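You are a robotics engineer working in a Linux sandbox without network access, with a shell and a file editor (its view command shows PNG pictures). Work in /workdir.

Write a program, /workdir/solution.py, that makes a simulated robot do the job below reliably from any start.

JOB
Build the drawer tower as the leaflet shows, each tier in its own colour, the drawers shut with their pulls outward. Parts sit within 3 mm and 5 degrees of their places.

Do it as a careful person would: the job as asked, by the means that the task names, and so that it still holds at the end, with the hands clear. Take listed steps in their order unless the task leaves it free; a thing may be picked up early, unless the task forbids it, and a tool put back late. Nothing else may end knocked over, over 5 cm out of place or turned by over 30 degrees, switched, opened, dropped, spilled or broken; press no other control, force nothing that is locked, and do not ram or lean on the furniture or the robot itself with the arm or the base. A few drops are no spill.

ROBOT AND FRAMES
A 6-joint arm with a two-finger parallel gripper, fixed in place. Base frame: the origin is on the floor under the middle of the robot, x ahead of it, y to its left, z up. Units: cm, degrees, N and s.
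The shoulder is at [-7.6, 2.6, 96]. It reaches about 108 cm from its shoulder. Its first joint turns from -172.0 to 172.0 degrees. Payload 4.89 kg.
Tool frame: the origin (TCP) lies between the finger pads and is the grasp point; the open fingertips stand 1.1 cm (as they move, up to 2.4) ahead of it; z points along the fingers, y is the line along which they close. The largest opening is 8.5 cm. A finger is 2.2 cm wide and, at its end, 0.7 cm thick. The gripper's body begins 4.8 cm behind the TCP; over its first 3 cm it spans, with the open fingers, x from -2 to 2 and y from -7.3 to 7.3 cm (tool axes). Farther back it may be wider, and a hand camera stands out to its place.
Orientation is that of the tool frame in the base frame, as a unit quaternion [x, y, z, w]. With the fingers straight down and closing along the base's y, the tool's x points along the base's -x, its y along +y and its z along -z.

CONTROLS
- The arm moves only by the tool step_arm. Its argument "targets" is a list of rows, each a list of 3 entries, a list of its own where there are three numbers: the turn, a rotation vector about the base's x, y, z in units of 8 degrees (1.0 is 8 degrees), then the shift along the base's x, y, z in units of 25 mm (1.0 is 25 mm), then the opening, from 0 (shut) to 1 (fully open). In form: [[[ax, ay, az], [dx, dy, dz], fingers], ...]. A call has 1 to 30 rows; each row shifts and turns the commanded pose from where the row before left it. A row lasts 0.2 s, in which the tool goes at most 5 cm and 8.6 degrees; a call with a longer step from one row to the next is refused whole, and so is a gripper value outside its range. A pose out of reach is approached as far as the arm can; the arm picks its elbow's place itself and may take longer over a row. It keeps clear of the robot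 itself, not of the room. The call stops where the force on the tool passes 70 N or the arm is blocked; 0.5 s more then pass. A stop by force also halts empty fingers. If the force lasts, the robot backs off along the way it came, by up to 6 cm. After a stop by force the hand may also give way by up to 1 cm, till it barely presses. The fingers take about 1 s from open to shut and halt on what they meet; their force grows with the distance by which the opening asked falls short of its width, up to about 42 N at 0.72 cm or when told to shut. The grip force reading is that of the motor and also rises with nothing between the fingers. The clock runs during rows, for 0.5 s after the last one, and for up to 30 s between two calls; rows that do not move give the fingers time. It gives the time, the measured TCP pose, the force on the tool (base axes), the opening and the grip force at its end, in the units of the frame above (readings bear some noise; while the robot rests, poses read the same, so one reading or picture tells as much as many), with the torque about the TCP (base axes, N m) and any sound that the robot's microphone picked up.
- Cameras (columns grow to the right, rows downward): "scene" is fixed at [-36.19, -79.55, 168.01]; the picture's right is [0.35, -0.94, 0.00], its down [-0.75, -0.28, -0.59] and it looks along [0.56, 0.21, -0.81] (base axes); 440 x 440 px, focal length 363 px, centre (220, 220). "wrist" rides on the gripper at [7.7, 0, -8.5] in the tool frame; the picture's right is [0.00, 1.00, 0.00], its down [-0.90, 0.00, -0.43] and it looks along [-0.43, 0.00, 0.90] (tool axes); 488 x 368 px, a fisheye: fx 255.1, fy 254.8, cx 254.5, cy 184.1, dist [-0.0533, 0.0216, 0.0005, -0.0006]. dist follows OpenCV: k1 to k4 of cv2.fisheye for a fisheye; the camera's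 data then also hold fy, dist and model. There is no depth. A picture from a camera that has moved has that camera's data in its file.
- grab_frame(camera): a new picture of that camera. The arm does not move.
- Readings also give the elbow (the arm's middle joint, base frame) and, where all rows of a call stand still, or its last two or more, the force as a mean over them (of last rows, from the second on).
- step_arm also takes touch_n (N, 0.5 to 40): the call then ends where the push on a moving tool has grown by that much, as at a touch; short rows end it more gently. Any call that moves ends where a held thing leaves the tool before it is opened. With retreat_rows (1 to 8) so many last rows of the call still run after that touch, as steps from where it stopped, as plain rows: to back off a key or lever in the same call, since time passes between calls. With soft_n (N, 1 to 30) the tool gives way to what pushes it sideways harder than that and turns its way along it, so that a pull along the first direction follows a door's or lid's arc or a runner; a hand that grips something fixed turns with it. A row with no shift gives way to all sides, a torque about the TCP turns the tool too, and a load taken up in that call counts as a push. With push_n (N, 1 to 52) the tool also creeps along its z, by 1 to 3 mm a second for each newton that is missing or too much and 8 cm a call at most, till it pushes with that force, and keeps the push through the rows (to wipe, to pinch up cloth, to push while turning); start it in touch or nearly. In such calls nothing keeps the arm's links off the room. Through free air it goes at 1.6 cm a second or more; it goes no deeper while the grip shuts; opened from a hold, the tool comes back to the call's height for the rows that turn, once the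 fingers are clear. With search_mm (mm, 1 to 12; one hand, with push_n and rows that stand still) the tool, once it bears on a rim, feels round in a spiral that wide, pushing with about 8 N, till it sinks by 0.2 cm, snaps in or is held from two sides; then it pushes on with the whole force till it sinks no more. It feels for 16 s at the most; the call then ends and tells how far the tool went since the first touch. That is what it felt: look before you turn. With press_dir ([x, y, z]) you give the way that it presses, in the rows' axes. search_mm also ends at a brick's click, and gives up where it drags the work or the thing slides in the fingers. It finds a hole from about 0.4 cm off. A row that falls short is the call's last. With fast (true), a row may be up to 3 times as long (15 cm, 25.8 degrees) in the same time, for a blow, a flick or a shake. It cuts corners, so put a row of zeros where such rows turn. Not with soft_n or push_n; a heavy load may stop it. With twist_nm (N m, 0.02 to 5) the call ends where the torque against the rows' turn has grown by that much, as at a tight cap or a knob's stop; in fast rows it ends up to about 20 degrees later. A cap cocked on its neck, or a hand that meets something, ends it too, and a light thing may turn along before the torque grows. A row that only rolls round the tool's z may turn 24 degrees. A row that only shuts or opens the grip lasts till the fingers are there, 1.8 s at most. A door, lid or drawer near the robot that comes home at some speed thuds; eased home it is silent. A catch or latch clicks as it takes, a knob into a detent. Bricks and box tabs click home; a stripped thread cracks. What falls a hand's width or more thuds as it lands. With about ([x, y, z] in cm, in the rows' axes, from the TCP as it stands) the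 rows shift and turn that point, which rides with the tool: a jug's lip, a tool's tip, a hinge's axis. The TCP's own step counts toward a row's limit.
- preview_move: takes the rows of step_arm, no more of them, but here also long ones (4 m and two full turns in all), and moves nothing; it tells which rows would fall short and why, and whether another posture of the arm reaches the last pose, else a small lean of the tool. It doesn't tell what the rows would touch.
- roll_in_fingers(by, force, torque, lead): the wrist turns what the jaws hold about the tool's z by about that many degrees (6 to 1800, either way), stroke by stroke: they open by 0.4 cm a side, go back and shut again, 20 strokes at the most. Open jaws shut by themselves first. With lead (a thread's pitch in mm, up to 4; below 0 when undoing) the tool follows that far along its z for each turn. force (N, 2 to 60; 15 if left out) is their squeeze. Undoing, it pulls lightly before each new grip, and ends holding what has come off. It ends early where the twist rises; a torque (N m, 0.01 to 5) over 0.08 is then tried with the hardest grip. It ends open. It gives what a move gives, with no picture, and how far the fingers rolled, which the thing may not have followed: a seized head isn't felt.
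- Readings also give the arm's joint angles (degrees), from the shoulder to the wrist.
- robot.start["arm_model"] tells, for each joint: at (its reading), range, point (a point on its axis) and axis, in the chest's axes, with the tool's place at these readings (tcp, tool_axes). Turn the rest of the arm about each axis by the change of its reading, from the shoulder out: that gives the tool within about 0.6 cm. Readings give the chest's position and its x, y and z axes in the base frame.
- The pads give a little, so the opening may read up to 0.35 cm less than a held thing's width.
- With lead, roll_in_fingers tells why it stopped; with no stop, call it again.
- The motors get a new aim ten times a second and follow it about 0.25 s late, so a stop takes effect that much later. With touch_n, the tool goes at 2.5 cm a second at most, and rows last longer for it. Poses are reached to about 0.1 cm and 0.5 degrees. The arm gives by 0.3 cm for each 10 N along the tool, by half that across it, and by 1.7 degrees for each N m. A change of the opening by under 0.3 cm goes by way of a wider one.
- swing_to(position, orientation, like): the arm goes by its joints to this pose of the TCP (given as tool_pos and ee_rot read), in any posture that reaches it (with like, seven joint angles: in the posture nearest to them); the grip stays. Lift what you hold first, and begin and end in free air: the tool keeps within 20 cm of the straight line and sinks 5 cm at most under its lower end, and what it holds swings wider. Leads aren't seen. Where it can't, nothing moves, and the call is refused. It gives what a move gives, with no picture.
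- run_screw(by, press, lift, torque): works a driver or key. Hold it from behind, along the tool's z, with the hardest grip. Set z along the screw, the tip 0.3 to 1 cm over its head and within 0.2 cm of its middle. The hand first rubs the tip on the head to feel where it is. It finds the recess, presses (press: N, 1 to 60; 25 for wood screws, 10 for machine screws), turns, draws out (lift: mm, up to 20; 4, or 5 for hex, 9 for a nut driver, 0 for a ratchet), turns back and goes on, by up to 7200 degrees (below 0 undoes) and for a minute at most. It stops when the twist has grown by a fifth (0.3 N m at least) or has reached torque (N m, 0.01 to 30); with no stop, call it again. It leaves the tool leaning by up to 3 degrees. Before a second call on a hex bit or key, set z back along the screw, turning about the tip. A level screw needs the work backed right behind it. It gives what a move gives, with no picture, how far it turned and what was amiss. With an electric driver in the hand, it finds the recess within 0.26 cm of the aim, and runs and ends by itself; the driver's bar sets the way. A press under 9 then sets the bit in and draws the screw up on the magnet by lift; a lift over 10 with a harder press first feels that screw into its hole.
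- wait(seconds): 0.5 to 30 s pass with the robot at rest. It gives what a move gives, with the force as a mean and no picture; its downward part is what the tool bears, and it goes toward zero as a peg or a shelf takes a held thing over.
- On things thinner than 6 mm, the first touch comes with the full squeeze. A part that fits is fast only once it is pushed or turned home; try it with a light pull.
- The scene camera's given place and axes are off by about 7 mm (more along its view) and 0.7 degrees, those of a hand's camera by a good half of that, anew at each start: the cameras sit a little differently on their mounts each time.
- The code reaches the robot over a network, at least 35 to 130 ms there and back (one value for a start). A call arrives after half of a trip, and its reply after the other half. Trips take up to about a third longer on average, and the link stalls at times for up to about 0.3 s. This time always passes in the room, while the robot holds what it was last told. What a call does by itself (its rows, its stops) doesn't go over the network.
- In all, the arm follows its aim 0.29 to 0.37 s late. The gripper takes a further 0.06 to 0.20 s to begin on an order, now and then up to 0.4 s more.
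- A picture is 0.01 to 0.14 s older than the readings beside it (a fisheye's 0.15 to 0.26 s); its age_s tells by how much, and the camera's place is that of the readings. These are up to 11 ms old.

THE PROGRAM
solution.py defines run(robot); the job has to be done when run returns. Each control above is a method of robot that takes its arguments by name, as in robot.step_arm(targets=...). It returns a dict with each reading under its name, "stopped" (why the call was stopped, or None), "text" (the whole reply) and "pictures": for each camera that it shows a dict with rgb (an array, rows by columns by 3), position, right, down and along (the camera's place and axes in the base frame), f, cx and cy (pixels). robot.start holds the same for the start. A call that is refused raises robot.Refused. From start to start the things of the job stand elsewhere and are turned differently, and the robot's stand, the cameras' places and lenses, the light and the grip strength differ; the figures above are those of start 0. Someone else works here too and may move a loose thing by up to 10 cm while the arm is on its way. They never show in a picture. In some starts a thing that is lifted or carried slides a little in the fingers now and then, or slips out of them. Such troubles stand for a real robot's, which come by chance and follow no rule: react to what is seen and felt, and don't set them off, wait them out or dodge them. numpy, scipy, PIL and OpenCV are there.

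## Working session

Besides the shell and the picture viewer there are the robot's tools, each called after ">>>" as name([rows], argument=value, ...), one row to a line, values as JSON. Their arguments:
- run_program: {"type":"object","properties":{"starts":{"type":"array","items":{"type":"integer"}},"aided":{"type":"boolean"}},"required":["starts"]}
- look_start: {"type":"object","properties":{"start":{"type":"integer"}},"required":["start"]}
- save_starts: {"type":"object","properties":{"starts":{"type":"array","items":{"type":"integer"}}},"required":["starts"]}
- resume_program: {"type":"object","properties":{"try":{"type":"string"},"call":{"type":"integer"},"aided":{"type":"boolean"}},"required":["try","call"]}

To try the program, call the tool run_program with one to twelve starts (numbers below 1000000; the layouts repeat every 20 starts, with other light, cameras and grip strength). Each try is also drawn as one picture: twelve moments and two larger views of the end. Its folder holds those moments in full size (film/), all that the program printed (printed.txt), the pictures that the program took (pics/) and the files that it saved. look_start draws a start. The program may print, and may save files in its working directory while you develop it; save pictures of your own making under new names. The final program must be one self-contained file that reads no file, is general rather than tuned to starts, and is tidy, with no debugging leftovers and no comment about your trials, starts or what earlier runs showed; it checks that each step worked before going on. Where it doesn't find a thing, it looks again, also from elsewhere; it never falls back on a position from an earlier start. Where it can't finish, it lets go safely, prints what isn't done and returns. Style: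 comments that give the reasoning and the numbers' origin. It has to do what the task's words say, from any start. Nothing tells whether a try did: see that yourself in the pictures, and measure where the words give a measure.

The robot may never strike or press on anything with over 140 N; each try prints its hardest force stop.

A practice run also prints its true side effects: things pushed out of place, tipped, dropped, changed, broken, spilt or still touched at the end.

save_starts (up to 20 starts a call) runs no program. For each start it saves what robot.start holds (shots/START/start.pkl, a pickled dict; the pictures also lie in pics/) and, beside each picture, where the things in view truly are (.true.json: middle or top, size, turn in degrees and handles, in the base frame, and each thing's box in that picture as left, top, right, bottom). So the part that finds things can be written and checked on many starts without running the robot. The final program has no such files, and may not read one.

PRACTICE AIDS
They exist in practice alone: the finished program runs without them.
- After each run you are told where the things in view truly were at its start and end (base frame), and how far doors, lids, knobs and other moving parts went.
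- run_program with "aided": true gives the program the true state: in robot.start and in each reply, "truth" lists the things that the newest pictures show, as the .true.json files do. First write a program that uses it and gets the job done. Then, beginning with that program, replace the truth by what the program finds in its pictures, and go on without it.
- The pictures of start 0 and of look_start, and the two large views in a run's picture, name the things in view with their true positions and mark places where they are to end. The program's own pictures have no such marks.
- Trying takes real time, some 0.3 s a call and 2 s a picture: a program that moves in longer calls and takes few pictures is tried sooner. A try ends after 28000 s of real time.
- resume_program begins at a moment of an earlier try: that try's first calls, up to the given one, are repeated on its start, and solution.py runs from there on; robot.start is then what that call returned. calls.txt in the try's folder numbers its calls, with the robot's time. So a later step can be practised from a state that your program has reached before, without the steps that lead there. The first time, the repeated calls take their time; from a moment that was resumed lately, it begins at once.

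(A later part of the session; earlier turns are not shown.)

```bash
cd /workdir && cat src/10_geometry.py src/20_shapes.py
```

```text
import collections
import functools
import itertools

import cv2
import numpy as np
from scipy.spatial import cKDTree
from scipy.spatial.transform import Rotation


class Trouble(Exception):
    """A step did not work out; the text says what was seen or felt."""


# ---------------------------------------------------------------------------
# Poses are 4 x 4 matrices, lengths are in cm and angles in degrees.
# ---------------------------------------------------------------------------

def shift(x=0.0, y=0.0, z=0.0):
    T = np.eye(4)
    T[:3, 3] = x, y, z
    return T


def turn(x=0.0, y=0.0, z=0.0):
    """The pose that turns by this rotation vector."""
    T = np.eye(4)
    T[:3, :3] = cv2.Rodrigues(np.radians([x, y, z]))[0]
    return T


def inverse(T):
    return np.linalg.inv(T)


def carry(T, points):
    return np.asarray(points) @ T[:3, :3].T + T[:3, 3]


def carry_balls(T, balls):
    return np.c_[carry(T, balls[:, :3]), balls[:, 3]]


def twist(six):
    return shift(*six[:3]) @ turn(*six[3:])


def untwist(T):
    return np.r_[T[:3, 3], Rotation.from_matrix(T[:3, :3]).as_rotvec(degrees=True)]


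def between(A, B):
    """Shift and turn, both in the base's axes, that lead from pose A to pose B."""
    return np.r_[B[:3, 3] - A[:3, 3], untwist(B @ inverse(A))[3:]]


def nudged(A, step):
    return shift(*(A[:3, 3] + step[:3])) @ turn(*step[3:]) @ shift(*-A[:3, 3]) @ A


def blend(A, B, share):
    return nudged(A, between(A, B) * share)


def yaw_of(T):
    return np.degrees(np.arctan2(T[1, 0], T[0, 0]))


def tilt_of(T):
    return np.degrees(np.arccos(np.clip(T[2, 2], -1, 1)))


def wrap(angle):
    return (angle + 180) % 360 - 180


def length(v):
    return float(np.linalg.norm(v))


def pointing(heading, lean=0.0):
    """Tool pointing down, its camera looking toward `heading`; the fingers lean that way too."""
    return turn(z=heading) @ turn(y=180 - lean)


def ray_blocked(eye, points, boxes):
    """For each point: does one of the boxes (n x 2 x 3: low, high corner) hide it from the eye?"""
    rays = points - eye
    rays[np.abs(rays) < 1e-9] = 1e-9
    near, far = np.zeros((len(points), len(boxes))), np.ones((len(points), len(boxes)))
    for a in range(3):
        t0, t1 = ((boxes[:, side, a] - eye[a]) / rays[:, a, None] for side in (0, 1))
        near, far = np.maximum(near, np.minimum(t0, t1)), np.minimum(far, np.maximum(t0, t1))
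    return (near < far).any(1)


def box_distance(points, boxes):
    """Distance of each point from the nearest box, negative inside it."""
    over = np.abs(points[:, None] - boxes.mean(1)) - (boxes[:, 1] - boxes[:, 0]) / 2
    return (np.linalg.norm(np.maximum(over, 0), axis=2) + np.minimum(over.max(2), 0)).min(1)


def balls_in(boxes, largest):
    """Balls (x, y, z, radius) that line the boxes, for collision checks."""
    out = []
    for low, high in boxes:
        radius = min(largest, (high - low).min() / 2)
        counts = np.ceil((high - low - 2 * radius) / (1.5 * largest) - 1e-6).astype(int) + 1
        index = np.indices(counts).reshape(3, -1).T
        index = index[((index == 0) | (index == counts - 1)).any(1)]
        centres = low + radius + index / np.maximum(counts - 1, 1) * (high - low - 2 * radius)
        out.append(np.c_[centres, np.full(len(centres), radius)])
    return np.vstack(out)


def mirrored(boxes, axis):
    """The boxes (x0, x1, y0, y1, z0, z1) and their mirror images along an axis."""
    out = []
    for box in boxes:
        image = list(box)
        image[2 * axis:2 * axis + 2] = -box[2 * axis + 1], -box[2 * axis]
        out += [tuple(box), tuple(image)]
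    return out


# ---------------------------------------------------------------------------
# The kit. Sizes were measured by fitting these models to close pictures from
# many sides. Each part's x runs across the tower, y to its back and z up.
# ---------------------------------------------------------------------------

class Shape:
    """A solid made of boxes, less `cut`, plus `extra`, with points along its edges."""

    SPACING = 0.3

    def __init__(self, solid, cut=(), extra=()):
        spans = np.array([*solid, *cut, *extra], float).reshape(-1, 3, 2)
        self.grid = [np.unique(spans[:, a].round(3)) for a in range(3)]
        cells = np.stack(np.meshgrid(*[(g[1:] + g[:-1]) / 2 for g in self.grid], indexing="ij"), -1)
        self.filled = np.zeros(cells.shape[:3], bool)
        for i, span in enumerate(spans):
            inside = ((cells > span[:, 0]) & (cells < span[:, 1])).all(-1)
            self.filled[inside] = not len(solid) <= i < len(solid) + len(cut)
        self.boxes = self._merge_cells()
        self.low, self.high = self.boxes[:, 0].min(0), self.boxes[:, 1].max(0)
        self.outline = np.array([[self.low, self.high]])
        self.middle, self.radius = (self.low + self.high) / 2, length(self.high - self.low) / 2
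        self.corners = np.array(list(itertools.product(*zip(self.low, self.high))))
        self.balls = balls_in(self.outline, 0.7)
        self._trace_edges()
        self._spot_faces()

    def _merge_cells(self):
        left, boxes = self.filled.copy(), []
        while left.any():
            low = np.argwhere(left)[0]
            high = low + 1
            for a in range(3):
                step = np.eye(3, dtype=int)[a]
                while high[a] < left.shape[a] and self.filled[tuple(map(slice, low, high + step))].all():
                    high = high + step
            left[tuple(map(slice, low, high))] = False
            boxes.append([[self.grid[a][end[a]] for a in range(3)] for end in (low, high)])
        return np.array(boxes)

    def _trace_edges(self):
        """A grid line is an outer edge where one of its four cells is filled, an inner one with three."""
        rows, padded = [], np.pad(self.filled, 1)
        for a in range(3):
            b, c = (a + 1) % 3, (a + 2) % 3
            cells = padded.transpose(a, b, c)[1:-1]
            for j, k in itertools.product(range(len(self.grid[b])), range(len(self.grid[c]))):
                first = 0
                for four, run in itertools.groupby(map(tuple, cells[:, j:j + 2, k:k + 2].reshape(-1, 4))):
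                    last = first + len(list(run))
                    begin, end = self.grid[a][first] + 0.1, self.grid[a][last] - 0.1   # corners are blurred
                    first = last
                    if sum(four) not in (1, 3) or end - begin < 0.07:
                        continue
                    outer = sum(four) == 1
                    odd = four.index(outer)
                    point, outward = np.zeros(3), np.zeros(3)
                    point[[b, c]] = self.grid[b][j], self.grid[c][k]
                    outward[[b, c]] = (np.array([odd // 2, odd % 2]) * 2 - 1) * (-1 if outer else 1)
                    count = max(1, int((end - begin) / self.SPACING))
                    for i in range(count):
                        point[a] = begin + (i + 0.5) / count * (end - begin)
                        rows.append([*point, *np.eye(3)[a], *outward, outer, a * 10000 + j * 100 + k])
        rows = np.array(rows)
        self.points, self.along, self.outward = rows[:, :3], rows[:, 3:6], rows[:, 6:9]
        self.outer = rows[:, 9] > 0
        _, self.line, counts = np.unique(rows[:, 10], return_inverse=True, return_counts=True)
        self.rarity = counts[self.line] ** -0.7     # short edges tell parts apart; long ones are everywhere

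    def _spot_faces(self):
        """Points just off the surface, to read the part's colour at."""
        spots = []
        for low, high in self.boxes:
            counts = np.maximum(1, ((high - low) / 1.2).astype(int))
            for a, side in itertools.product(range(3), (0, 1)):
                axes = [low[i] + (np.arange(counts[i]) + 0.5) / counts[i] * (high - low)[i] for i in range(3)]
                axes[a] = [high[a] + 0.02 if side else low[a] - 0.02]
                spots += itertools.product(*axes)
        spots = np.array(spots)
        self.spots = spots[box_distance(spots, self.boxes) > 0.01]


TABLE = 75.0        # height of the table's top
TRAY = 0.5          # the floor of the kit's trays lies this much higher
PLATE = 0.8         # thickness of base, decks and top
FEET = 0.2          # under the base
WALL = 4.6          # clear height of a tier
TIER = PLATE + WALL
ROUNDED = 0.03      # edges are rounded, so they appear this much lower
FACE = PLATE - ROUNDED
SIDE_X = 6.55       # middle of the side panels' slots
GROOVE_X = 2.0      # middle of the wide drawer's grooves


def slots(*middles):
    return mirrored(mirrored([(6.25, 6.85, y - 0.65, y + 0.65, -1, 1) for y in middles], 0), 1)


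def drawer(half, extra=()):
    """Origin under the middle of the box; the pull points to -y."""
    return Shape([(-half, half, -4.65, 4.65, 0, 4.2 - ROUNDED), (-1.27, 1.27, -5.97, -4.65, 2.28, 2.67)],
                 [(0.24 - half, half - 0.24, -4.42, 4.42, 0.28, 5)], extra)


FLOOR = (-7.15, 7.15, -5, 5, 0, FACE)
BACK = (-6.02, 6.02, 4.63, 5, FACE, 5.3 - ROUNDED)
RIBS = mirrored(mirrored([(x - 0.1, x + 0.1, 4.0, 4.42, 0.28, 3.35)
                          for x in (GROOVE_X - 0.32, GROOVE_X + 0.32)], 0), 1)
SHAPES = {
    "base": Shape([FLOOR, BACK], slots(1.4)),
    "deck": Shape([FLOOR, BACK, (-0.05, 0.05, -4.3, 4.63, FACE, 1.1)], slots(1.4, 3.6)),
    "top": Shape([FLOOR, (-5.82, 5.82, -4.61, 4.61, FACE, 2.4 - ROUNDED)],
                 slots(3.6) + [(-5.5, 0.69, -4.3, 4.3, FACE, 3), (1.03, 5.5, -4.3, -0.46, FACE, 3),
                               (1.03, 5.5, -0.12, 4.3, FACE, 3)]),
    # A side's origin lies under its body, between the lower tabs. The tabs are chamfered, so they look slimmer.
    "side": Shape([(-0.435, 0.435, -4.95, 4.95, 0, WALL - ROUNDED)]
                  + mirrored([(-0.18, 0.18, 3.02, 4.06, WALL - ROUNDED, WALL + 0.68), (-0.2, 0.2, 0.85, 1.95, -0.7, 0)], 1)),
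    "divider": Shape([(-0.14, 0.14, -4.3, 4.3, 0, 3.68)]),
    "wide drawer": drawer(5.94, RIBS),
    "small drawer": drawer(2.86),
    # The cup's upright corners are well rounded, so they are cut back.
    "cup": Shape([(-2.1, 2.1, -2.1, 2.1, 0, 6.2 - ROUNDED)],
                 [(-1.85, 1.85, -1.85, 1.85, 0.25, 7)] + mirrored(mirrored([(1.96, 3, 1.96, 3, -1, 7)], 0), 1)),
    # An A3 sheet, with 1.5 cm to spare all round for the scene camera's error.
    "leaflet": Shape([(-22.5, 22.5, -1.5, 3, 0, 31.2)]),
}

# What the kit holds, in the order in which it is looked for: large and plain to see first.
KIT = [("base", "pink", 1), ("deck", "blue", 1), ("deck", "white", 1), ("top", "blue", 1),
       ("wide drawer", "pink", 1), ("small drawer", "blue", 2), ("small drawer", "white", 2),
       ("cup", "pink", 1), ("side", "blue", 2), ("side", "white", 2), ("side", "pink", 2),
       ("divider", "yellow", 2)]

RACKED = {"side": 3.6, "divider": 3.0}      # these cannot stand by themselves and come in racks, so far apart

# Turns about z that leave a part looking and fitting the same.
ALIKE = {"side": (0, 180), "divider": (0, 180), "cup": (0, 90, 180, 270)}


class Part:
    def __init__(self, kind, colour, pose):
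        self.kind, self.colour, self.shape, self.pose = kind, colour, SHAPES[kind], pose
        self.facing = 0.0       # how much speaks for this end being the front
        self.place = None       # in the tower's frame, once it is built in

    def __str__(self):
        return f"{self.colour} {self.kind}"

    @property
    def middle(self):
        return carry(self.pose, self.shape.middle)

    def at(self, pose):
        return Part(self.kind, self.colour, pose)
```

```bash
cd /workdir && cat src/40_vision.py
```

```text
# ---------------------------------------------------------------------------
# Measuring: the models' edges are fitted to the edges in the hand camera's pictures.
# ---------------------------------------------------------------------------

class View:
    """One picture. `mount` is shared by all views of a camera: its error on its mount."""

    PALM_ROWS = 45      # the palm takes up so many of the hand camera's lowest rows

    def __init__(self, picture, mount, tool=None, gap=WIDEST):
        self.lens, self.tool, self.mount = picture, tool, mount
        self.given = shift(*picture["position"])
        self.given[:3, :3] = Rotation.from_matrix(
            np.column_stack([picture["right"], picture["down"], picture["along"]])).as_matrix()
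        rgb = picture["rgb"].astype(np.float32)
        self.image = cv2.GaussianBlur(rgb * (0.8 / np.percentile(rgb.max(2), 90)), (0, 0), 0.6)
        self.hand = np.vstack([finger_boxes(gap), PALM - [0, 0, 0.8]]) + [[[-0.12], [0.12]]]    # the palm's rim is cut back
        self.nudge = np.eye(4)      # this picture's own small error of pose

    @property
    def camera(self):
        return self.given @ self.mount @ self.nudge

    def pixels(self, local):
        """Pinhole or fisheye projection of points in the camera's frame."""
        lens = self.lens
        if "dist" not in lens:
            return local[:, :2] / local[:, 2:].clip(1e-6) * lens["f"] + [lens["cx"], lens["cy"]]
        off = np.hypot(local[:, 0], local[:, 1]) + 1e-9
        angle = np.arctan2(off, local[:, 2])
        scale = angle * np.polyval([*lens["dist"][::-1], 1], angle ** 2) / off
        return local[:, :2] * scale[:, None] * [lens["f"], lens["fy"]] + [lens["cx"], lens["cy"]]

    def uncovered(self):
        """1 for the pixels that the hand leaves free."""
        free = np.ones(self.image.shape[:2], np.float32)
        if self.tool is not None:
            for low, high in self.hand:
                corners = carry(inverse(self.given) @ self.tool, list(itertools.product(*zip(low, high))))
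                if corners[:, 2].min() > 1:
                    cv2.fillConvexPoly(free, cv2.convexHull(self.pixels(corners).astype(np.int32)), 0)
            free[-self.PALM_ROWS:] = 0      # too near for its corners to give its outline
        return cv2.erode(free, np.ones((15, 15)))

    def project(self, points):
        """Pixels of base-frame points, and which lie in the picture, clear of its black rim."""
        local = carry(inverse(self.camera), points)
        uv = self.pixels(local)
        inside = ((uv > 5) & (uv < np.array(self.image.shape[1::-1]) - 6)).all(1)
        return uv, inside & (local[:, 2] > 0.6 * np.linalg.norm(local, axis=1))

    def visible(self, points, parts):
        """Which points are in the picture and hidden by neither the hand nor one of the parts."""
        seen, eye = self.project(points)[1], self.camera[:3, 3]
        solids = [] if self.tool is None else [(self.tool, self.hand)]
        if seen.any():
            middle = points[seen].mean(0)
            spread, ray = np.linalg.norm(points[seen] - middle, axis=1).max(), middle - eye
            for part in parts:
                share = np.clip((part.middle - eye) @ ray / (ray @ ray), 0, 1)
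                if length(eye + share * ray - part.middle) < spread + part.shape.radius:
                    solids.append((part.pose, part.shape.boxes))
        for pose, boxes in solids:
            back = inverse(pose)
            seen[seen] = ~ray_blocked(carry(back, eye), carry(back, points[seen]), boxes)
        return seen

    def colours(self, uv):
        uv = uv.astype(np.float32)
        return cv2.remap(self.image, uv[..., 0], uv[..., 1], cv2.INTER_CUBIC, borderMode=cv2.BORDER_REPLICATE)


class Edges:
    """The edge points of some parts that one view should show."""

    CLEAR = 0.07    # a change of colour per pixel from which on an edge counts in full

    def __init__(self, view, parts, others):
        self.view, self.parts, self.picked = view, parts, []
        for part in parts:
            shape = part.shape
            # Farther than 20 cm, every second point will do.
            every = 1 if length(part.middle - view.camera[:3, 3]) < 20 else 2
            index = np.arange(0, len(shape.points), every)
            points = carry(part.pose, shape.points[index] + 0.012 * shape.outward[index])
            keep = view.visible(points, [*parts, *others])
            if part.kind == "divider":      # the holder hides its lower half
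                keep &= points[:, 2] > TABLE + 2.6
            self.picked.append(index[keep])
        self.count = sum(map(len, self.picked))
        if self.count:
            self.place()
            self._weigh()

    def gather(self, value):
        return np.concatenate([value(part)[index] for part, index in zip(self.parts, self.picked)])

    def place(self):
        """Where the points fall now, and how many pixels they move across their edge per cm."""
        self.points = self.gather(lambda p: carry(p.pose, p.shape.points))
        along = self.gather(lambda p: p.shape.along @ p.pose[:3, :3].T)
        camera = self.view.camera
        local = carry(inverse(camera), self.points)
        self.uv = self.view.pixels(local)
        slope = np.stack([self.view.pixels(local + 1e-3 * camera[a, :3]) - self.uv for a in range(3)], 2) * 1e3
        tangent = np.einsum("nij,nj->ni", slope, along)
        self.stretch = np.linalg.norm(tangent, axis=1) + 1e-9
        self.tangent = tangent / self.stretch[:, None]
        self.normal = self.tangent[:, ::-1] * [-1, 1]
        self.gain = np.einsum("ni,nij->nj", self.normal, slope)

    def _weigh(self):
        """Inner edges are faint, edges seen end-on say little, and close pairs blur into one."""
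        self.weight = np.where(self.gather(lambda p: p.shape.outer), 1, 0.3)
        self.weight *= np.minimum(1, self.stretch / np.linalg.norm(self.gain, axis=1).clip(1e-6) * 1.3)
        line = self.gather(lambda p: p.shape.line + 1e5 * self.parts.index(p))
        a, b = cKDTree(self.uv).query_pairs(4.5, output_type="ndarray").T
        close = ((line[a] != line[b]) & (np.abs((self.tangent[a] * self.tangent[b]).sum(1)) > 0.85)
                 & (np.abs(((self.uv[a] - self.uv[b]) * self.normal[a]).sum(1)) < 2.4))
        self.crowded = np.isin(np.arange(self.count), np.r_[a[close], b[close]])
        self.best = self.weight * np.where(self.crowded, 0.15, 1) / 0.4 ** 2     # a good point is within 0.4 px

    def jacobian(self, frame):
        """Pixels across the edge per cm and degree of a twist in `frame`."""
        R = frame[:3, :3]
        return np.c_[self.gain @ R, np.radians(np.cross(self.points - frame[:3, 3], self.gain) @ R)]

    def profiles(self, reach):
        """The change of colour across each edge point, every half pixel up to `reach` pixels away."""
        steps = np.arange(-2 * reach - 1, 2 * reach + 2) / 2
        lines = self.uv[:, None] + self.normal[:, None] * steps[:, None]
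        colour = sum(self.view.colours(lines + side * self.tangent[:, None]) for side in (-1.2, 0, 1.2)) / 3
        return np.linalg.norm(colour[:, 2:] - colour[:, :-2], axis=2)

    def match(self, reach):
        """For each point: the way to the likeliest edge in the picture, and how clear that is (0 to 1)."""
        change = self.profiles(reach + 1)
        steps = np.arange(1, change.shape[1] - 1) / 2 - reach - 1
        inner = change[:, 1:-1]
        score = ((inner >= change[:, :-2]) & (inner > change[:, 2:])) * np.sqrt(inner) * np.exp(-(steps / reach) ** 2 * 1.4)
        best, rows = score.argmax(1), np.arange(self.count)
        before, peak, after = (change[rows, best + i] for i in range(3))
        way = steps[best] + 0.25 * (before - after) / np.minimum(before - 2 * peak + after, -1e-9)
        return way, np.minimum(1, peak / self.CLEAR) * (score.max(1) > 0)

    def residuals(self, reach):
        """Ways to the edges with their least-squares weights."""
        way, clear = self.match(reach)
        robust = np.clip(1 - (way / (0.8 * reach)) ** 2, 0, 1) ** 2
        return way, self.best * clear ** 2 * robust


def edges_of(parts, views, others):
    return [edges for edges in (Edges(view, parts, others) for view in views) if edges.count >= 8]


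def move(parts, frame, six):
    """Move the parts as one by a twist in `frame`; returns the frame moved along."""
    moved = frame @ twist(six)
    for part in parts:
        part.pose = moved @ inverse(frame) @ part.pose
    return moved


def scan(parts, views, others, frame, spans):
    """Try all twists on a grid within `spans` and take the one that puts most points on edges.

    Thin walls have edges a few pixels apart, between which a plain fit would get caught.
    """
    found = edges_of(parts, views, others)
    if not found:
        return frame
    slopes = np.vstack([edges.jacobian(frame) for edges in found])
    reach = int(min(45, np.percentile(np.abs(slopes) @ spans, 80))) + 2
    change = np.vstack([edges.profiles(reach) for edges in found])
    weight = np.concatenate([edges.weight * np.where(edges.crowded, 0.5, 1) * edges.gather(lambda p: p.shape.rarity)
                             for edges in found])
    gain = change / (change + Edges.CLEAR) * weight[:, None]
    every = len(gain) // 500 + 1
    gain, slopes = np.pad(gain[::every], ((0, 0), (1, 1))), slopes[::every]
    # One step of the grid moves the points by about 1.2 px, or more if the grid would be too large.
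    steps = spans * np.sqrt((slopes ** 2).mean(0)) / 1.2
    while np.prod(2 * np.ceil(steps) + 1) > 20000:
        steps *= 0.9
    grid = np.stack(np.meshgrid(*[np.linspace(-s, s, 2 * int(np.ceil(n)) + 1) for s, n in zip(spans, steps)]), -1)
    grid = grid.reshape(-1, 6).astype(np.float32)
    scores = np.zeros(len(grid))
    for row, slope in zip(gain, slopes.astype(np.float32)):
        scores += row[np.clip((2 * (grid @ slope + reach) + 1.5).astype(int), 0, len(row) - 1)]
    scores *= 1 - 0.03 * (np.abs(grid) / np.maximum(spans, 1e-6)).max(1)    # in doubt, stay near
    return move(parts, frame, grid[scores.argmax()].astype(float))


def fit(parts, views, others, frame, sigmas, spans=None, reaches=(4, 3, 2, 2)):
    """Move the parts as one onto their edges. `sigmas` tell how far each twist in `frame` may be off."""
    prior, stiffness = frame, 1 / np.array(sigmas, float) ** 2
    if spans is not None:
        frame = scan(parts, views, others, frame, np.array(spans, float))
    found = edges_of(parts, views, others)
    for reach in reaches:
        # Points share their errors in runs along an edge, so they count a fifth each.
        normal, right = np.diag(stiffness), -stiffness * untwist(inverse(prior) @ frame)
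        for edges in found:
            edges.place()
            slopes, (way, weight) = edges.jacobian(frame), edges.residuals(reach)
            normal += 0.2 * slopes.T @ (slopes * weight[:, None])
            right += 0.2 * slopes.T @ (weight * way)
        frame = move(parts, frame, np.linalg.solve(normal, right))
    return np.sqrt(np.diag(np.linalg.inv(normal)))


def tally(parts, views, others):
    """How much of the parts' edges the pictures show within a pixel of its place, and how much they should."""
    hit = total = 0
    for edges in edges_of(parts, views, others):
        way, clear = edges.match(2)
        near = np.abs(way) < np.where(edges.crowded, 1.5, 1.0)
        weight = edges.weight * edges.gather(lambda p: p.shape.rarity)
        hit += (weight * near * np.clip(2.5 * clear - 0.35, 0, 1)).sum()
        total += weight.sum()
    return hit, total


def support(parts, views, others):
    hit, total = tally(parts, views, others)
    return hit / (total + 0.5)


def track(parts, views, others):
    """Fit standing parts that should not have moved, but may have been nudged; returns their support.

    A view that shows little of them can be fitted in many ways. So they are held near their known place,
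    unless a search finds a clearly other and clearly better one.
    """
    frame = parts[0].pose
    same, moved = ([part.at(part.pose) for part in parts] for _ in range(2))
    fit(same, views, others, frame, (0.1, 0.1, 1e-3, 1e-3, 1e-3, 0.4), reaches=(3, 2, 2))
    fit(moved, views, others, frame, (0.5, 0.5, 1e-3, 1e-3, 1e-3, 3), (0.6, 0.6, 0, 0, 0, 3))
    scores = support(same, views, others), support(moved, views, others)
    change = untwist(inverse(same[0].pose) @ moved[0].pose)
    clear = (np.abs(change) > (0.12, 0.12, 0.2, 1.2, 1.2, 1.2)).any() and scores[1] > scores[0] + 0.06
    log("  track", views[0].id, parts[0], np.round(scores, 2), untwist(inverse(frame) @ same[0].pose)[[0, 1, 5]], "MOVED" if clear else "", change[[0, 1, 5]])
    for part, fitted in zip(parts, moved if clear else same):
        part.pose = fitted.pose
    return scores[int(clear)]


def grip_frame(part, pads):
    """Axes at the pads' middle: y is the line along which they close, z the held part's own."""
    frame = pads.copy()
    frame[:3, 2] = part.pose[:3, 2]
    frame[:3, 0] = np.cross(frame[:3, 1], frame[:3, 2])
    frame[:3, 1] = np.cross(frame[:3, 2], frame[:3, 0])
    frame[:3, :3] /= np.linalg.norm(frame[:3, :3], axis=0)
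    return frame


def track_edgewise(part, view, frame):
    """Fit a side or divider in the fingers, from the pose in which it was taken. True if it has moved.

    The camera sees it edge-on, so only its few short cross edges tell how it lies in its own plane.
    """
    shape, reach = part.shape, 50
    cross = np.abs(shape.along[:, 0]) > 0.5
    corners, first = np.unique((shape.points + 0.012 * shape.outward)[cross] * (0, 1, 1), axis=0, return_index=True)
    seen = ~ray_blocked(carry(inverse(part.pose), view.camera[:3, 3]), corners, shape.boxes)
    points = carry(part.pose, corners[seen])
    uv = view.project(points)[0]
    columns = uv[:, None] + np.arange(-2 * reach - 1, 2 * reach + 2)[:, None] * [0, 0.5]
    colour = sum(view.colours(columns + [across, 0]) for across in (-1.5, 0, 1.5)) / 3
    change = np.linalg.norm(colour[:, 2:] - colour[:, :-2], axis=2)
    sharp = np.maximum(0, change - 0.8 * cv2.blur(change, (13, 1)))     # shadows change the colour slowly
    worth = sharp / (sharp + 0.008) * np.where(shape.outer[cross][first][seen], 1, 0.6)[:, None]
    if part.kind == "divider":      # it has three such edges at most, but nothing else has its colour
        own = colour_masks(colour[:, 1:-1])[part.colour]
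        for end, inward in ((uv[:, 1].argmin(), 1), (uv[:, 1].argmax(), -1)):
            worth[end] += 1.5 * (np.convolve(own[end], inward * np.sign(np.arange(8, -9, -1)) / 8, "same"))
    worth *= columns[:, 1:-1, 1] < len(view.image) - view.PALM_ROWS

    loose = 1.2 + 1.2 * abs(carry(inverse(frame), part.middle)[0])      # held off balance, it pivots more
    aside, down, pivot = (axis.ravel() for axis in np.meshgrid(
        np.arange(-12, 13) / 30, np.arange(-4, 45) / 20, np.arange(-18, 19) / 6 * loose))
    local = carry(inverse(frame), points)
    flat = (local[:, 0] + 1j * local[:, 2]) * np.exp(-1j * np.radians(pivot))[:, None] + (aside - 1j * down)[:, None]
    moved = np.dstack([flat.real, np.broadcast_to(local[:, 1], flat.shape), flat.imag])
    ways = view.project(carry(frame, moved.reshape(-1, 3)))[0][:, 1].reshape(flat.shape) - uv[:, 1]
    scores = worth[np.arange(len(uv)), np.round(2 * (ways + reach)).astype(int).clip(0, 4 * reach)].sum(1)
    # The edges are rounded, so a part that has not moved may seem 1.5 mm too high and a little turned.
    steady = (down < 0.06) & (np.abs(pivot) < 0.7)
    scores += 0.5 * steady - 0.15 * ((aside / 0.15) ** 2 + (pivot / loose) ** 2 + np.abs(down))
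    best = scores.argmax()
    log("  edgewise", view.id, part, len(uv), round(scores[best], 1), np.array([aside[best], down[best], pivot[best]]), "" if steady[best] else "MOVED")
    six = np.array([aside[best], 0, -down[best], 0, pivot[best], 0])
    frame = move([part], frame, six * (1, 0, 0, 0, 0, 0) if steady[best] else six)
    fit([part], [view], [], frame, (0.02, 0.08, 0.02, 0.4, 0.1, 0.4), reaches=(3, 2, 2))
    return not steady[best]


def track_held(part, view, others, frame):
    """Fit any other part in the fingers, from the pose in which it was last seen.

    It can only slide down, pivot if it is held off balance and, if it is a plate that has slid, droop.
    """
    lever = carry(inverse(frame), part.middle)
    swing, droop = 2.5 * lever[0], -5 * np.sign(lever[1]) * (part.kind in ("base", "deck"))
    steady = part.at(part.pose)
    fit([steady], [view], others, frame, (0.07, 0.08, 0.03, 0.4, 0.2, 0.4), reaches=(3, 2, 2))
    trials = [(support([steady], [view], others), steady)]
    for slide, pivot in itertools.product((0.2, 0.8, 1.4, 2.0), (0, 1, 2) if abs(swing) > 2 else (0,)):
        there = frame @ shift(z=-slide) @ turn(droop * (slide > 1), pivot * swing)
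        trial = part.at(there @ inverse(frame) @ part.pose)
        loose = 0.6 + abs(droop) * (slide > 1), 1 + abs(swing) / 2
        fit([trial], [view], others, there, (0.06 + abs(swing) / 50, 0.08 + loose[0] / 30, 0.4, *loose, 0.5),
            (abs(swing) / 40, 0, 0.35, loose[0] - 0.6, loose[1], 0))
        trials.append((support([trial], [view], others), trial))
    best = max(trials[1:], key=lambda pair: pair[0])
    change = untwist(inverse(frame) @ best[1].pose @ inverse(steady.pose) @ frame)
    moved = (np.abs(change) > (0.15, 0.15, 0.15, 1.2, 1.0, 1.2)).any() and best[0] > trials[0][0] + 0.04
    log("  held", view.id, part, round(trials[0][0], 2), round(best[0], 2), "MOVED" if moved else "", change)
    part.pose = (best if moved else trials[0])[1].pose


def colour_masks(rgb):
    """Which of the kit's colours each pixel has; wide enough for any of the cameras' casts."""
    r, g, b = np.moveaxis(np.asarray(rgb, np.float32) + 0.02, -1, 0)
    most, least = np.maximum(np.maximum(r, g), b), np.minimum(np.minimum(r, g), b)
    return {"pink": (r > 1.3 * g) & (b > 1.05 * g) & (r > b),
            "blue": (b > 1.4 * r) & (g > 1.1 * r) & (b > g),
            "yellow": (g > 1.6 * b) & (r > 0.95 * g) & (r < 1.45 * g),
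            "white": (most < 1.35 * least) & (most > 0.2),
            "bright": (most < 1.35 * least) * np.clip((most - 0.45) / 0.15, 0, 1)}


def colour_share(part, views, others):
    """The share of the part's visible surface that has its colour."""
    spots, hits = carry(part.pose, part.shape.spots), [False]
    if part.kind == "divider":
        spots = spots[spots[:, 2] > TABLE + 2.6]
    for view in views:
        seen = spots[view.visible(spots, [part, *others])]
        if len(seen):
            hits += list(colour_masks(view.colours(view.project(seen)[0][None]))[part.colour][0])
    return np.mean(hits)


def resting_frame(part):
    """Level axes at the part's middle, with y along the part's own."""
    along = part.pose[:3, 1 if abs(part.pose[2, 1]) < 0.7 else 2]
    return shift(*part.middle) @ turn(z=np.degrees(np.arctan2(-along[0], along[1])))


def calibrate(parts, views, reaches, height_sigma):
    """Fit the camera's mounting error together with the resting parts' places, over many views."""
    mount, size = views[0].mount, 6 + 6 * (len(parts) + len(views))
    # The mount is off by some 4 mm and 0.4 degrees, a reading by 0.3 mm and 0.06 degrees.
    stiffness = 1 / np.r_[[0.5] * 3, [0.6] * 3, [5, 5, height_sigma, 1e-3, 1e-3, 20] * len(parts),
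                          ([0.03] * 3 + [0.06] * 3) * len(views)] ** 2
    for reach in reaches:
        now = np.r_[untwist(mount), np.zeros(6 * len(parts)), *[untwist(view.nudge) for view in views]]
        normal, right = np.diag(stiffness), -stiffness * now
        for i, part in enumerate(parts):
            for edges in edges_of([part], views, [p for p in parts if p is not part]):
                way, weight = edges.residuals(reach)
                if weight.sum() < 0.2 * edges.best.sum():       # the part was moved before or since this view
                    continue
                of_camera = -edges.jacobian(edges.view.camera)
                slopes = np.c_[of_camera, edges.jacobian(resting_frame(part)), of_camera]
                index = (6 * np.array([0, 1 + i, 1 + len(parts) + views.index(edges.view)])[:, None] + range(6)).ravel()
                normal[np.ix_(index, index)] += 0.2 * slopes.T @ (slopes * weight[:, None])
                right[index] += 0.2 * slopes.T @ (weight * way)
        step = np.linalg.solve(normal, right).reshape(size // 6, 6)
        mount[:] = mount @ twist(step[0])
        for part, six in zip(parts, step[1:]):
            move([part], resting_frame(part), six)
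        for view, six in zip(views, step[1 + len(parts):]):
            view.nudge = view.nudge @ twist(six)
```

```bash
cd /workdir && cat src/30_robot_model.py src/55_paths.py src/60_arm.py src/65_grips.py
```

```text
# ---------------------------------------------------------------------------
# The robot's own shape and joints.
# ---------------------------------------------------------------------------

WIDEST = 8.5


def tip_ahead(gap):
    """How far the fingertips stand ahead of the TCP: they swing on 5.68 cm links (1.1 open, 2.4 shut)."""
    return np.sqrt(5.68 ** 2 - (gap / 2 - 0.55) ** 2) - 3.21


def finger_boxes(gap):
    """Pads, fingers and their links in the tool frame."""
    half, tip = gap / 2, tip_ahead(gap)
    boxes = [(-1.1, 1.1, half, half + 0.75, tip - 3.75, tip),
             (-0.8, 0.8, half + 0.7, half + 1.25, tip - 3.75, tip - 1.5)]
    swing = np.radians(46 * (1 - gap / WIDEST) - 7)
    crank = 3.06 + 3.17 * np.cos(swing), -8.35 + 3.17 * np.sin(swing)
    inner, outer = (half + 0.77, tip - 4.45), (half + 2.57, tip - 5.1)
    for begin, end, width in (((1.32, -7.75), inner, 1.95), (inner, outer, 1.35), (outer, crank, 1.1)):
        boxes += [(-width, width, y - 0.55, y + 0.55, z - 0.55, z + 0.55) for y, z in np.linspace(begin, end, 6)]
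    return as_corners(mirrored(boxes, 1))


def as_corners(boxes):
    return np.array(boxes, float).reshape(-1, 3, 2).transpose(0, 2, 1)


PALM = as_corners([(-2, 2, -4.2, 4.2, -9, -4.8), (-3.2, 3.2, -4.2, 4.2, -10, -7.8), (-3.9, 3.9, -4.2, 4.2, -19, -10)])
CAMERA_CASE = as_corners([(3.9, 10.8, -2.6, 2.6, -14, -7.0)])


@functools.cache
def hand_balls(gap):
    """The fingers' balls come first."""
    return np.vstack([balls_in(finger_boxes(gap), 0.55), balls_in(np.vstack([PALM, CAMERA_CASE]), 1.2)])


class Kinematics:
    """The arm with its elbow up and its wrist ahead, the posture that reaches farthest."""

    def __init__(self, start):
        model = start["arm_model"]
        point, axis = np.array(model["point"]), np.array(model["axis"])
        self.hub = point[0] + start["chest position"]

        def across(a, b):
            return length(np.cross(point[b] - point[a], axis[a]))
        self.upper, self.fore, self.wrist = across(1, 3), across(3, 4), across(6, 5)
        self.offset = (point[5] - point[0]) @ axis[1]
        self.hand = (model["tcp"] - point[5]) @ axis[6]
        # Keep off the joints' ends, the stretched elbow and the wrist's straight positions.
        self.limits = np.delete(np.array(model["range"]), 2, 0) + [4, -4]
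        self.limits[2, 0], self.limits[4] = 10, (25, 155)
        self.limits[0, 0] = -108    # preview_move shows the arm meeting the robot's body from -109 on

    def polar(self, point):
        d = np.asarray(point)[:2] - self.hub[:2]
        return length(d), np.degrees(np.arctan2(d[1], d[0]))

    def spot(self, radius, bearing, height):
        return np.r_[self.hub[:2] + radius * turn(z=bearing)[:2, 0], height]

    def joints(self, T):
        """The six joint angles for a tool pose, or None out of reach."""
        z = T[:3, 2]
        centre = T[:3, 3] - self.hand * z - self.hub
        radius = length(centre[:2])
        if radius < 28:     # the hand would come near the robot's own column
            return None
        q1 = np.arctan2(centre[1], centre[0]) - np.arcsin(self.offset / radius)
        ahead, side = np.array([np.cos(q1), np.sin(q1), 0]), np.array([-np.sin(q1), np.cos(q1), 0])
        link = np.cross(z, side)
        link /= max(length(link), 1e-9)
        end = centre - self.wrist * link
        r, h = end @ ahead, end[2]
        bend = (r * r + h * h - self.upper ** 2 - self.fore ** 2) / (2 * self.upper * self.fore)
        if abs(bend) > 1:
            return None
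        q3 = np.arccos(bend)
        q2 = np.arctan2(r, h) - np.arctan2(self.fore * np.sin(q3), self.upper + self.fore * bend)
        q4 = q2 + q3 - np.arctan2(-link[2], link @ ahead)
        q5 = np.arccos(np.clip(z @ side, -1, 1))
        q6 = np.arctan2(link @ T[:3, 1], -link @ T[:3, 0])
        q = np.degrees([q1, q2, q3, q4, q5, q6])
        return q if (q >= self.limits[:, 0]).all() and (q <= self.limits[:, 1]).all() else None

    def frames(self, q):
        """Elbow, forearm's end, wrist's middle and tool, as poses."""
        elbow = shift(*self.hub) @ turn(z=q[0]) @ turn(y=q[1]) @ shift(z=self.upper) @ turn(y=q[2])
        end = elbow @ shift(z=self.fore) @ turn(y=-q[3])
        centre = end @ shift(self.wrist, self.offset) @ turn(x=90 - q[4]) @ turn(y=180)
        return elbow, end, centre, centre @ turn(z=q[5]) @ shift(z=self.hand)

    def tool(self, q):
        return self.frames(q)[3]

    def link_balls(self, q):
        elbow, end, centre, _ = self.frames(q)
        path = [elbow[:3, 3], end[:3, 3], carry(end, [0, self.offset, 0]), centre[:3, 3]]
        points = np.vstack([np.linspace(a, b, n) for a, b, n in zip(path, path[1:], (10, 4, 3))])
        return np.c_[points, np.full(len(points), 6.0)]     # the joints' housings are 12 cm thick at most


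# ---------------------------------------------------------------------------
# Keeping clear.
# ---------------------------------------------------------------------------

def clearance(balls, parts, enough=3.0):
    """The least distance of the balls from the parts, told exactly only below `enough`."""
    least = enough
    low, high = (balls[:, :3] - balls[:, 3:]).min(0), (balls[:, :3] + balls[:, 3:]).max(0)
    for part in parts:
        corners = carry(part.pose, part.shape.corners)
        if max((corners.min(0) - high).max(), (low - corners.max(0)).max()) > least:
            continue
        local = carry(inverse(part.pose), balls[:, :3])
        near = box_distance(local, part.shape.outline) - balls[:, 3] < least
        if near.any():
            least = min(least, (box_distance(local[near], part.shape.boxes) - balls[near, 3]).min())
    return least


class Paths:
    """Plans the hand's ways among the things that are known to stand on the table."""

    SHELF = 133.0       # a wall shelf with a lamp hangs over the table's back, from 133.5 up ...
    SHELF_FROM = 70.0   # ... and from 71 cm off the robot's hub on
    CRUISE = TABLE + 7.5    # clear of any loose part, wherever it may have been put

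    def __init__(self, kinematics):
        self.kinematics = kinematics

    def room(self, tool, gap, things, load=None, joints=None, enough=3.0):
        """How far the arm, the hand and its load (balls in the tool frame) stay from everything."""
        joints = self.kinematics.joints(tool) if joints is None else joints
        if joints is None:
            return -np.inf
        links = self.kinematics.link_balls(joints)
        outward = np.linalg.norm(links[:, :2] - self.kinematics.hub[:2], axis=1)
        shelf = (np.maximum(self.SHELF_FROM - outward, self.SHELF - links[:, 2]) - links[:, 3]).min()
        hand = carry_balls(tool, hand_balls(round(gap, 1)))
        least = min(enough, shelf, (hand[:, 2] - hand[:, 3]).min() - TABLE, (links[:, 2] - links[:, 3]).min() - TABLE - 6)
        least = clearance(hand, things, clearance(links, things, least))
        return least if load is None else clearance(carry_balls(tool, load), things, least)

    def lowest(self, tool, gap, load):
        balls = carry_balls(tool, np.vstack([hand_balls(round(gap, 1)), np.zeros((0, 4)) if load is None else load]))
        return (balls[:, 2] - balls[:, 3]).min()

    def through(self, corners):
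        """Straight legs from corner to corner, with a pose every 1.5 cm."""
        return [[blend(a, b, share) for share in np.linspace(0, 1, int(length(between(a, b)[:3]) / 1.5) + 2)[1:]]
                for a, b in zip(corners, corners[1:]) if length(between(a, b)) > 0.01]

    def legs(self, begin, joints, end, gap, things, load=None):
        """Up, across by the joints, and down: the lowest such way that is clear. None if there is none.

        Far out the arm is stretched or under the shelf, so there it also draws back as it rises.
        """
        def clear(poses, margin):
            return all(self.room(pose, gap, things, load, enough=margin) >= margin for pose in poses)

        def exits(pose, known=None):
            margin = min(0.5, self.room(pose, gap, things, load, known) - 0.1)
            inward = -turn(z=self.kinematics.polar(pose[:3, 3])[1])[:3, 0]
            for rise, back in itertools.product((0, 2, 4, 7, 10, 14, 19, -9), (0, 8, 18)):
                top = shift(*(inward * back + [0, 0, rise])) @ pose
                q = known if known is not None and rise + back == 0 else self.kinematics.joints(top)
                if q is not None and self.lowest(top, gap, load) >= self.CRUISE and self.room(top, gap, things, load, q, 1.0) >= 1.0:
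                    lifted = shift(z=max(0, self.CRUISE - self.lowest(pose, gap, load))) @ pose
                    for corners in ([pose, lifted, top], [pose, top]) if back else ([pose, top],):
                        if clear(sum(self.through(corners), []), margin):
                            yield abs(rise) + 1.5 * back, corners, q
                            break

        if self.room(end, gap, things, load) < 0.2:
            return None
        pairs = sorted(itertools.product(exits(begin, joints), list(exits(end))), key=lambda p: p[0][0] + p[1][0])
        for (_, up, first), (_, down, last) in pairs:
            # At arm's length, a degree of the first joints is about 1.5 cm; the last one moves little.
            count = int((np.abs(last - first) * [1, 1, 1, 0.4, 0.4, 0.25]).max() / 1.2) + 2
            shares = np.linspace(0, 1, count + 1)[1:]
            path = [first + (last - first) * share for share in shares]
            # The arm lags and sways in mid-way, so it gets more room there.
            margins = np.minimum(2.0, 0.9 + 0.4 * count * np.minimum(shares, 1 - shares))
            order = np.argsort(np.arange(count) % 5, kind="stable")
            if all(self.room(self.kinematics.tool(path[i]), gap, things, load, path[i], margins[i]) >= margins[i]
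                   for i in order):
                return [*self.through(up), [self.kinematics.tool(q) for q in path], *self.through(down[::-1])]
        return None

    def route(self, begin, joints, end, gap, things, load=None):
        """The legs of the direct way or else of one by the robot's side, where there is height to pass the tower."""
        legs = self.legs(begin, joints, end, gap, things, load)
        if legs or self.room(end, gap, things, load) < 0.2:
            return legs

        def inward(pose):
            bearing = self.kinematics.polar(pose[:3, 3])[1]
            return [shift(*self.kinematics.spot(radius, bearing + aside, height)) @ pointing(bearing)
                    for aside, radius, height in itertools.product((0, 10), (48, 56), (104, 97, 91))]

        first = next(filter(None, (self.legs(begin, joints, via, gap, things, load) for via in inward(begin))), None)
        via = next((via for via in inward(end) if self.legs(via, None, end, gap, things, load)), None)
        across = first and via is not None and self.legs(first[-1][-1], None, via, gap, things, load)
        return across and first + across + self.legs(via, None, end, gap, things, load) or None


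# ---------------------------------------------------------------------------
# Moving the arm.
# ---------------------------------------------------------------------------

class Arm:
    """Keeps the commanded pose (the rows are relative to it) and the last readings."""

    def __init__(self, robot):
        self.robot, self.kinematics, self.mount = robot, Kinematics(robot.start), np.eye(4)
        self.opening, self.offset = min(WIDEST, robot.start["finger_gap"]), np.zeros(3)
        self.holding = 0.0      # the width of what the fingers hold
        self.read(robot.start)
        self.aim = self.pose

    def read(self, reply):
        self.reply, self.gap = reply, reply["finger_gap"]
        self.stopped = reply["stopped"] or ("is out of reach" if "out of reach" in reply["text"] else None)
        self.pose = shift(*(reply["tool_pos"] + self.offset))
        self.pose[:3, :3] = Rotation.from_quat(reply["ee_rot"]).as_matrix()
        self.joints = np.delete(reply["joint angles"], 2)
        self.force = np.array(reply.get("mean force") or reply["force"])
        if self.stopped:
            self.aim = self.pose
        log("  SOUND", reply["sound"]) if reply.get("sound") else None
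        if self.holding and (self.gap < self.holding / 2 or "left the tool" in (self.stopped or "")):
            self.holding = 0.0
            log("  LOST", self.pose[:3, 3], self.gap, self.stopped)
            raise Trouble("a part slipped out of the fingers")

    def follow(self, poses, rest=0, **options):
        """One row to each pose, then `rest` rows standing still. False if the touch asked for ended them."""
        poses = [*poses, *[poses[-1] if poses else self.aim] * rest]
        for first in range(0, len(poses), 30):
            rows = []
            for pose in poses[first:first + 30]:
                step, self.aim = between(self.aim, pose), pose
                rows.append([list(step[3:] / 8), list(step[:3] / 2.5), self.opening / WIDEST])
            self.read(self.robot.step_arm(targets=rows, **options))
            if self.stopped and "as much as was asked" not in self.stopped:
                raise Trouble(f"the arm {self.stopped}")
            if self.stopped:
                return False
        return True

    def line(self, goal, stride=3.0, rest=0, **options):
        """Straight to the goal, `stride` cm a row at most."""
        step = between(self.aim, goal)
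        count = max(1, int(np.ceil(max(length(step[:3]) / stride, length(step[3:]) / 7))))
        return self.follow([blend(self.aim, goal, (i + 1) / count) for i in range(count)], rest, **options)

    def along(self, legs, rest=0):
        """Follow legs of closely spaced poses, speeding up and slowing down gently on each."""
        rows = [self.aim]
        for leg in legs:
            path = [rows[-1], *leg]
            steps = np.array([between(a, b) for a, b in zip(path, path[1:])])
            cost = np.maximum(np.linalg.norm(steps[:, :3], axis=1) / 4.2, np.linalg.norm(steps[:, 3:], axis=1) / 7.5)
            marks = np.r_[0, np.cumsum(cost + 1e-9)]
            pace = np.r_[0.3, 0.7, np.ones(max(0, int(np.ceil(marks[-1] - 2)))), 0.7, 0.3]
            index = np.interp(np.cumsum(pace) / pace.sum() * marks[-1], marks, range(len(path)))
            low = np.minimum(index.astype(int), len(path) - 2)
            rows += [blend(path[i], path[i + 1], at - i) for i, at in zip(low, index)]
        return self.follow(rows[1:], rest)

    def settle(self, goal, within=0.05, upright=0.25):
        """The joints stick and slip by about 1 mm, so correct by the readings until the tool is there."""
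        for _ in range(6):
            error = between(self.pose, goal)
            if length(error[:2]) < within and abs(error[2]) < upright and length(error[3:]) < 0.3:
                return
            self.line(nudged(self.aim, 0.8 * error), rest=1)

    def set_fingers(self, gap):
        self.opening, self.holding = float(np.clip(gap, 0, WIDEST)), 0.0
        self.follow([], 1)

    def look(self):
        picture = self.robot.grab_frame(camera="wrist")["pictures"]["wrist"]
        return View(picture, self.mount, self.pose, self.gap)

    def agree_with_camera(self, views):
        """The tool's readings are some 0.4 mm off the camera's; views with different headings tell how."""
        slopes = np.vstack([np.c_[view.tool[:2, :3], np.eye(2)] for view in views])
        gaps = np.concatenate([view.given[:2, 3] - view.tool[:2, 3] for view in views])
        self.offset[:2] = np.linalg.lstsq(slopes, gaps, rcond=None)[0][3:].clip(-0.15, 0.15)

    def overview(self):
        return View(self.robot.grab_frame(camera="scene")["pictures"]["scene"], np.eye(4))

    def unfold(self, bearing):
        """If the arm starts bent over backward, bring it in short swings into the posture of Kinematics.

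        First the upper arm is raised with the hand hanging down, so that the hand stays high and near.
        """
        if self.joints[1] > -45:
            return
        goal = self.kinematics.joints(shift(*self.kinematics.spot(50, bearing, 106)) @ pointing(bearing))
        begin, raised = self.joints, np.r_[self.joints[0], -30, self.joints[2], self.joints[2] - 30, self.joints[4:]]
        turned = np.r_[goal[0], raised[1:4], goal[4:]]
        for q in [*np.linspace(begin, raised, 4)[1:], *np.linspace(raised, turned, 5)[1:], *np.linspace(turned, goal, 3)[1:]]:
            pose = self.kinematics.tool(q)
            try:
                self.read(self.robot.swing_to(position=list(pose[:3, 3]), like=list(np.insert(q, 2, 0)),
                                              orientation=list(Rotation.from_matrix(pose[:3, :3]).as_quat())))
                self.aim = self.pose
            except self.robot.Refused:
                continue        # the next pose may be within a swing's limits
# ---------------------------------------------------------------------------
# Where the parts belong, and where they can be held.
# ---------------------------------------------------------------------------

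def floor_of(tier):
    """Height above the table of the surface on which tier 0, 1, 2 or the top's load (3) stands."""
    return FEET + tier * TIER + PLATE


DRAWER_Y = -0.15    # shut, as the leaflet's view from above shows it: 1 mm short of the back wall
SMALL_X = 3.1       # midway between the deck's middle rib and a side

WIDE_PLACE = shift(0, DRAWER_Y, floor_of(0))

# The leaflet's steps 1 to 11: kind, colour and place in the tower's frame.
STEPS = [
    ("base", "pink", shift(z=FEET)),
    *[("side", "pink", shift(x, 0, floor_of(0))) for x in (-SIDE_X, SIDE_X)],
    ("wide drawer", "pink", WIDE_PLACE),
    *[("divider", "yellow", shift(x, DRAWER_Y, floor_of(0) + 0.28)) for x in (-GROOVE_X, GROOVE_X)],
    ("deck", "white", shift(z=FEET + TIER)),
    *[("side", "white", shift(x, 0, floor_of(1))) for x in (-SIDE_X, SIDE_X)],
    ("deck", "blue", shift(z=FEET + 2 * TIER)),
    *[("side", "blue", shift(x, 0, floor_of(2))) for x in (-SIDE_X, SIDE_X)],
    ("top", "blue", shift(z=FEET + 3 * TIER)),
    *[("small drawer", colour, shift(x, DRAWER_Y, floor_of(tier)))
      for tier, colour in ((1, "white"), (2, "blue")) for x in (-SMALL_X, SMALL_X)],
    ("cup", "pink", shift(3.265, 2.09, floor_of(3))),
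]

# For each kind: the lowest point that the fingertips may reach (x, y, z), the axis along which the
# fingers close, the width between them, and a cost for being off balance.
BACK_WALL = [(x, 4.815, 1.9, "y", 0.37, abs(x) / 2) for x in (0, -3, 3)]
HOLDS = {
    "base": BACK_WALL,
    "deck": BACK_WALL,
    "top": [(0.86, 1.25, 0.9, "x", 0.34, 0), (0.86, -1.85, 0.9, "x", 0.34, 0.3), (2.9, -0.29, 0.9, "y", 0.34, 0.8),
            (-1.3, 4.455, 0.9, "y", 0.31, 2), (-1.3, -4.455, 0.9, "y", 0.31, 2)],
    "side": [(0, y, 1.8, "x", 0.87, abs(y) / 2) for y in (0, -2.5, 2.5)],
    "divider": [(0, y, 2.25, "x", 0.3, abs(y)) for y in (0, -2, 2)],
    "wide drawer": [(0, -4.54, 2.87, "y", 0.25, 0), (-3.9, -4.54, 2.0, "y", 0.25, 2), (3.9, -4.54, 2.0, "y", 0.25, 2),
                    (0, 4.54, 2.0, "y", 0.25, 0), (-5.84, 0, 2.0, "x", 0.25, 1), (5.84, 0, 2.0, "x", 0.25, 1)],
    "small drawer": [(0, y, 1.3, "x", 5.8, abs(y) / 6) for y in (0, -3.2, 3.2)]
                    + [(0, 4.54, 2.0, "y", 0.25, 2), (0, -4.54, 2.87, "y", 0.25, 2.5),
                       (-2.755, 0, 2.0, "x", 0.25, 1.5), (2.755, 0, 2.0, "x", 0.25, 1.5)],
    "cup": [(0, 0, 3.2, axis, 4.2, 0) for axis in "xy"],
}

PEEP = 5.0      # gap through which the camera sees a part between the fingers
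LET_GO = 1.0    # how much wider than a part the fingers open to leave it
# How far a part must rise to be out of its rack, and how far it sinks into its place in the tower.
LIFT = {"side": 6.5, "divider": 4.5, "base": 3, "deck": 3, "top": 3, "wide drawer": 3, "small drawer": 3, "cup": 3}
LEAD_IN = {"side": 0.7, "divider": 3.87, "deck": 0.7, "top": 0.7, "wide drawer": 4.6, "cup": 1.6}


class Grip:
    """The tool's pose in a part's frame, with the fingers' gap when holding and when passing it.

    The hand leans only about the line along which the fingers close. Where that does not reach a far side,
    the fingers come askew by `tip` and so tip the side, as far as its tabs' play in the rack allows.
    """

    def __init__(self, hold, heading, lean, tip):
        x, y, z, _, self.width, cost = hold
        self.cost = cost + abs(lean) / 10 + abs(tip) / 2
        self.open = min(WIDEST, self.width + 1.6 + abs(tip) / 8)
        corner = 1.1 * abs(np.sin(np.radians(lean)))       # a leaning fingertip's corner dips
        # The tips move ahead as they close, so the shut fingers decide.
        self.tool = shift(x, y, z + corner) @ pointing(heading, lean) @ shift(z=-tip_ahead(self.width))
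        self.taking = turn(y=tip) @ self.tool


@functools.cache
def grips_for(kind):
    """All grips, best first."""
    tips = range(-12, 13, 4) if kind == "side" else [0]
    return sorted((Grip(hold, (90 if hold[3] == "x" else 0) + side, lean, tip)
                   for hold in HOLDS[kind] for side in (0, 180) for lean in range(-50, 51, 10) for tip in tips),
                  key=lambda grip: grip.cost)
```

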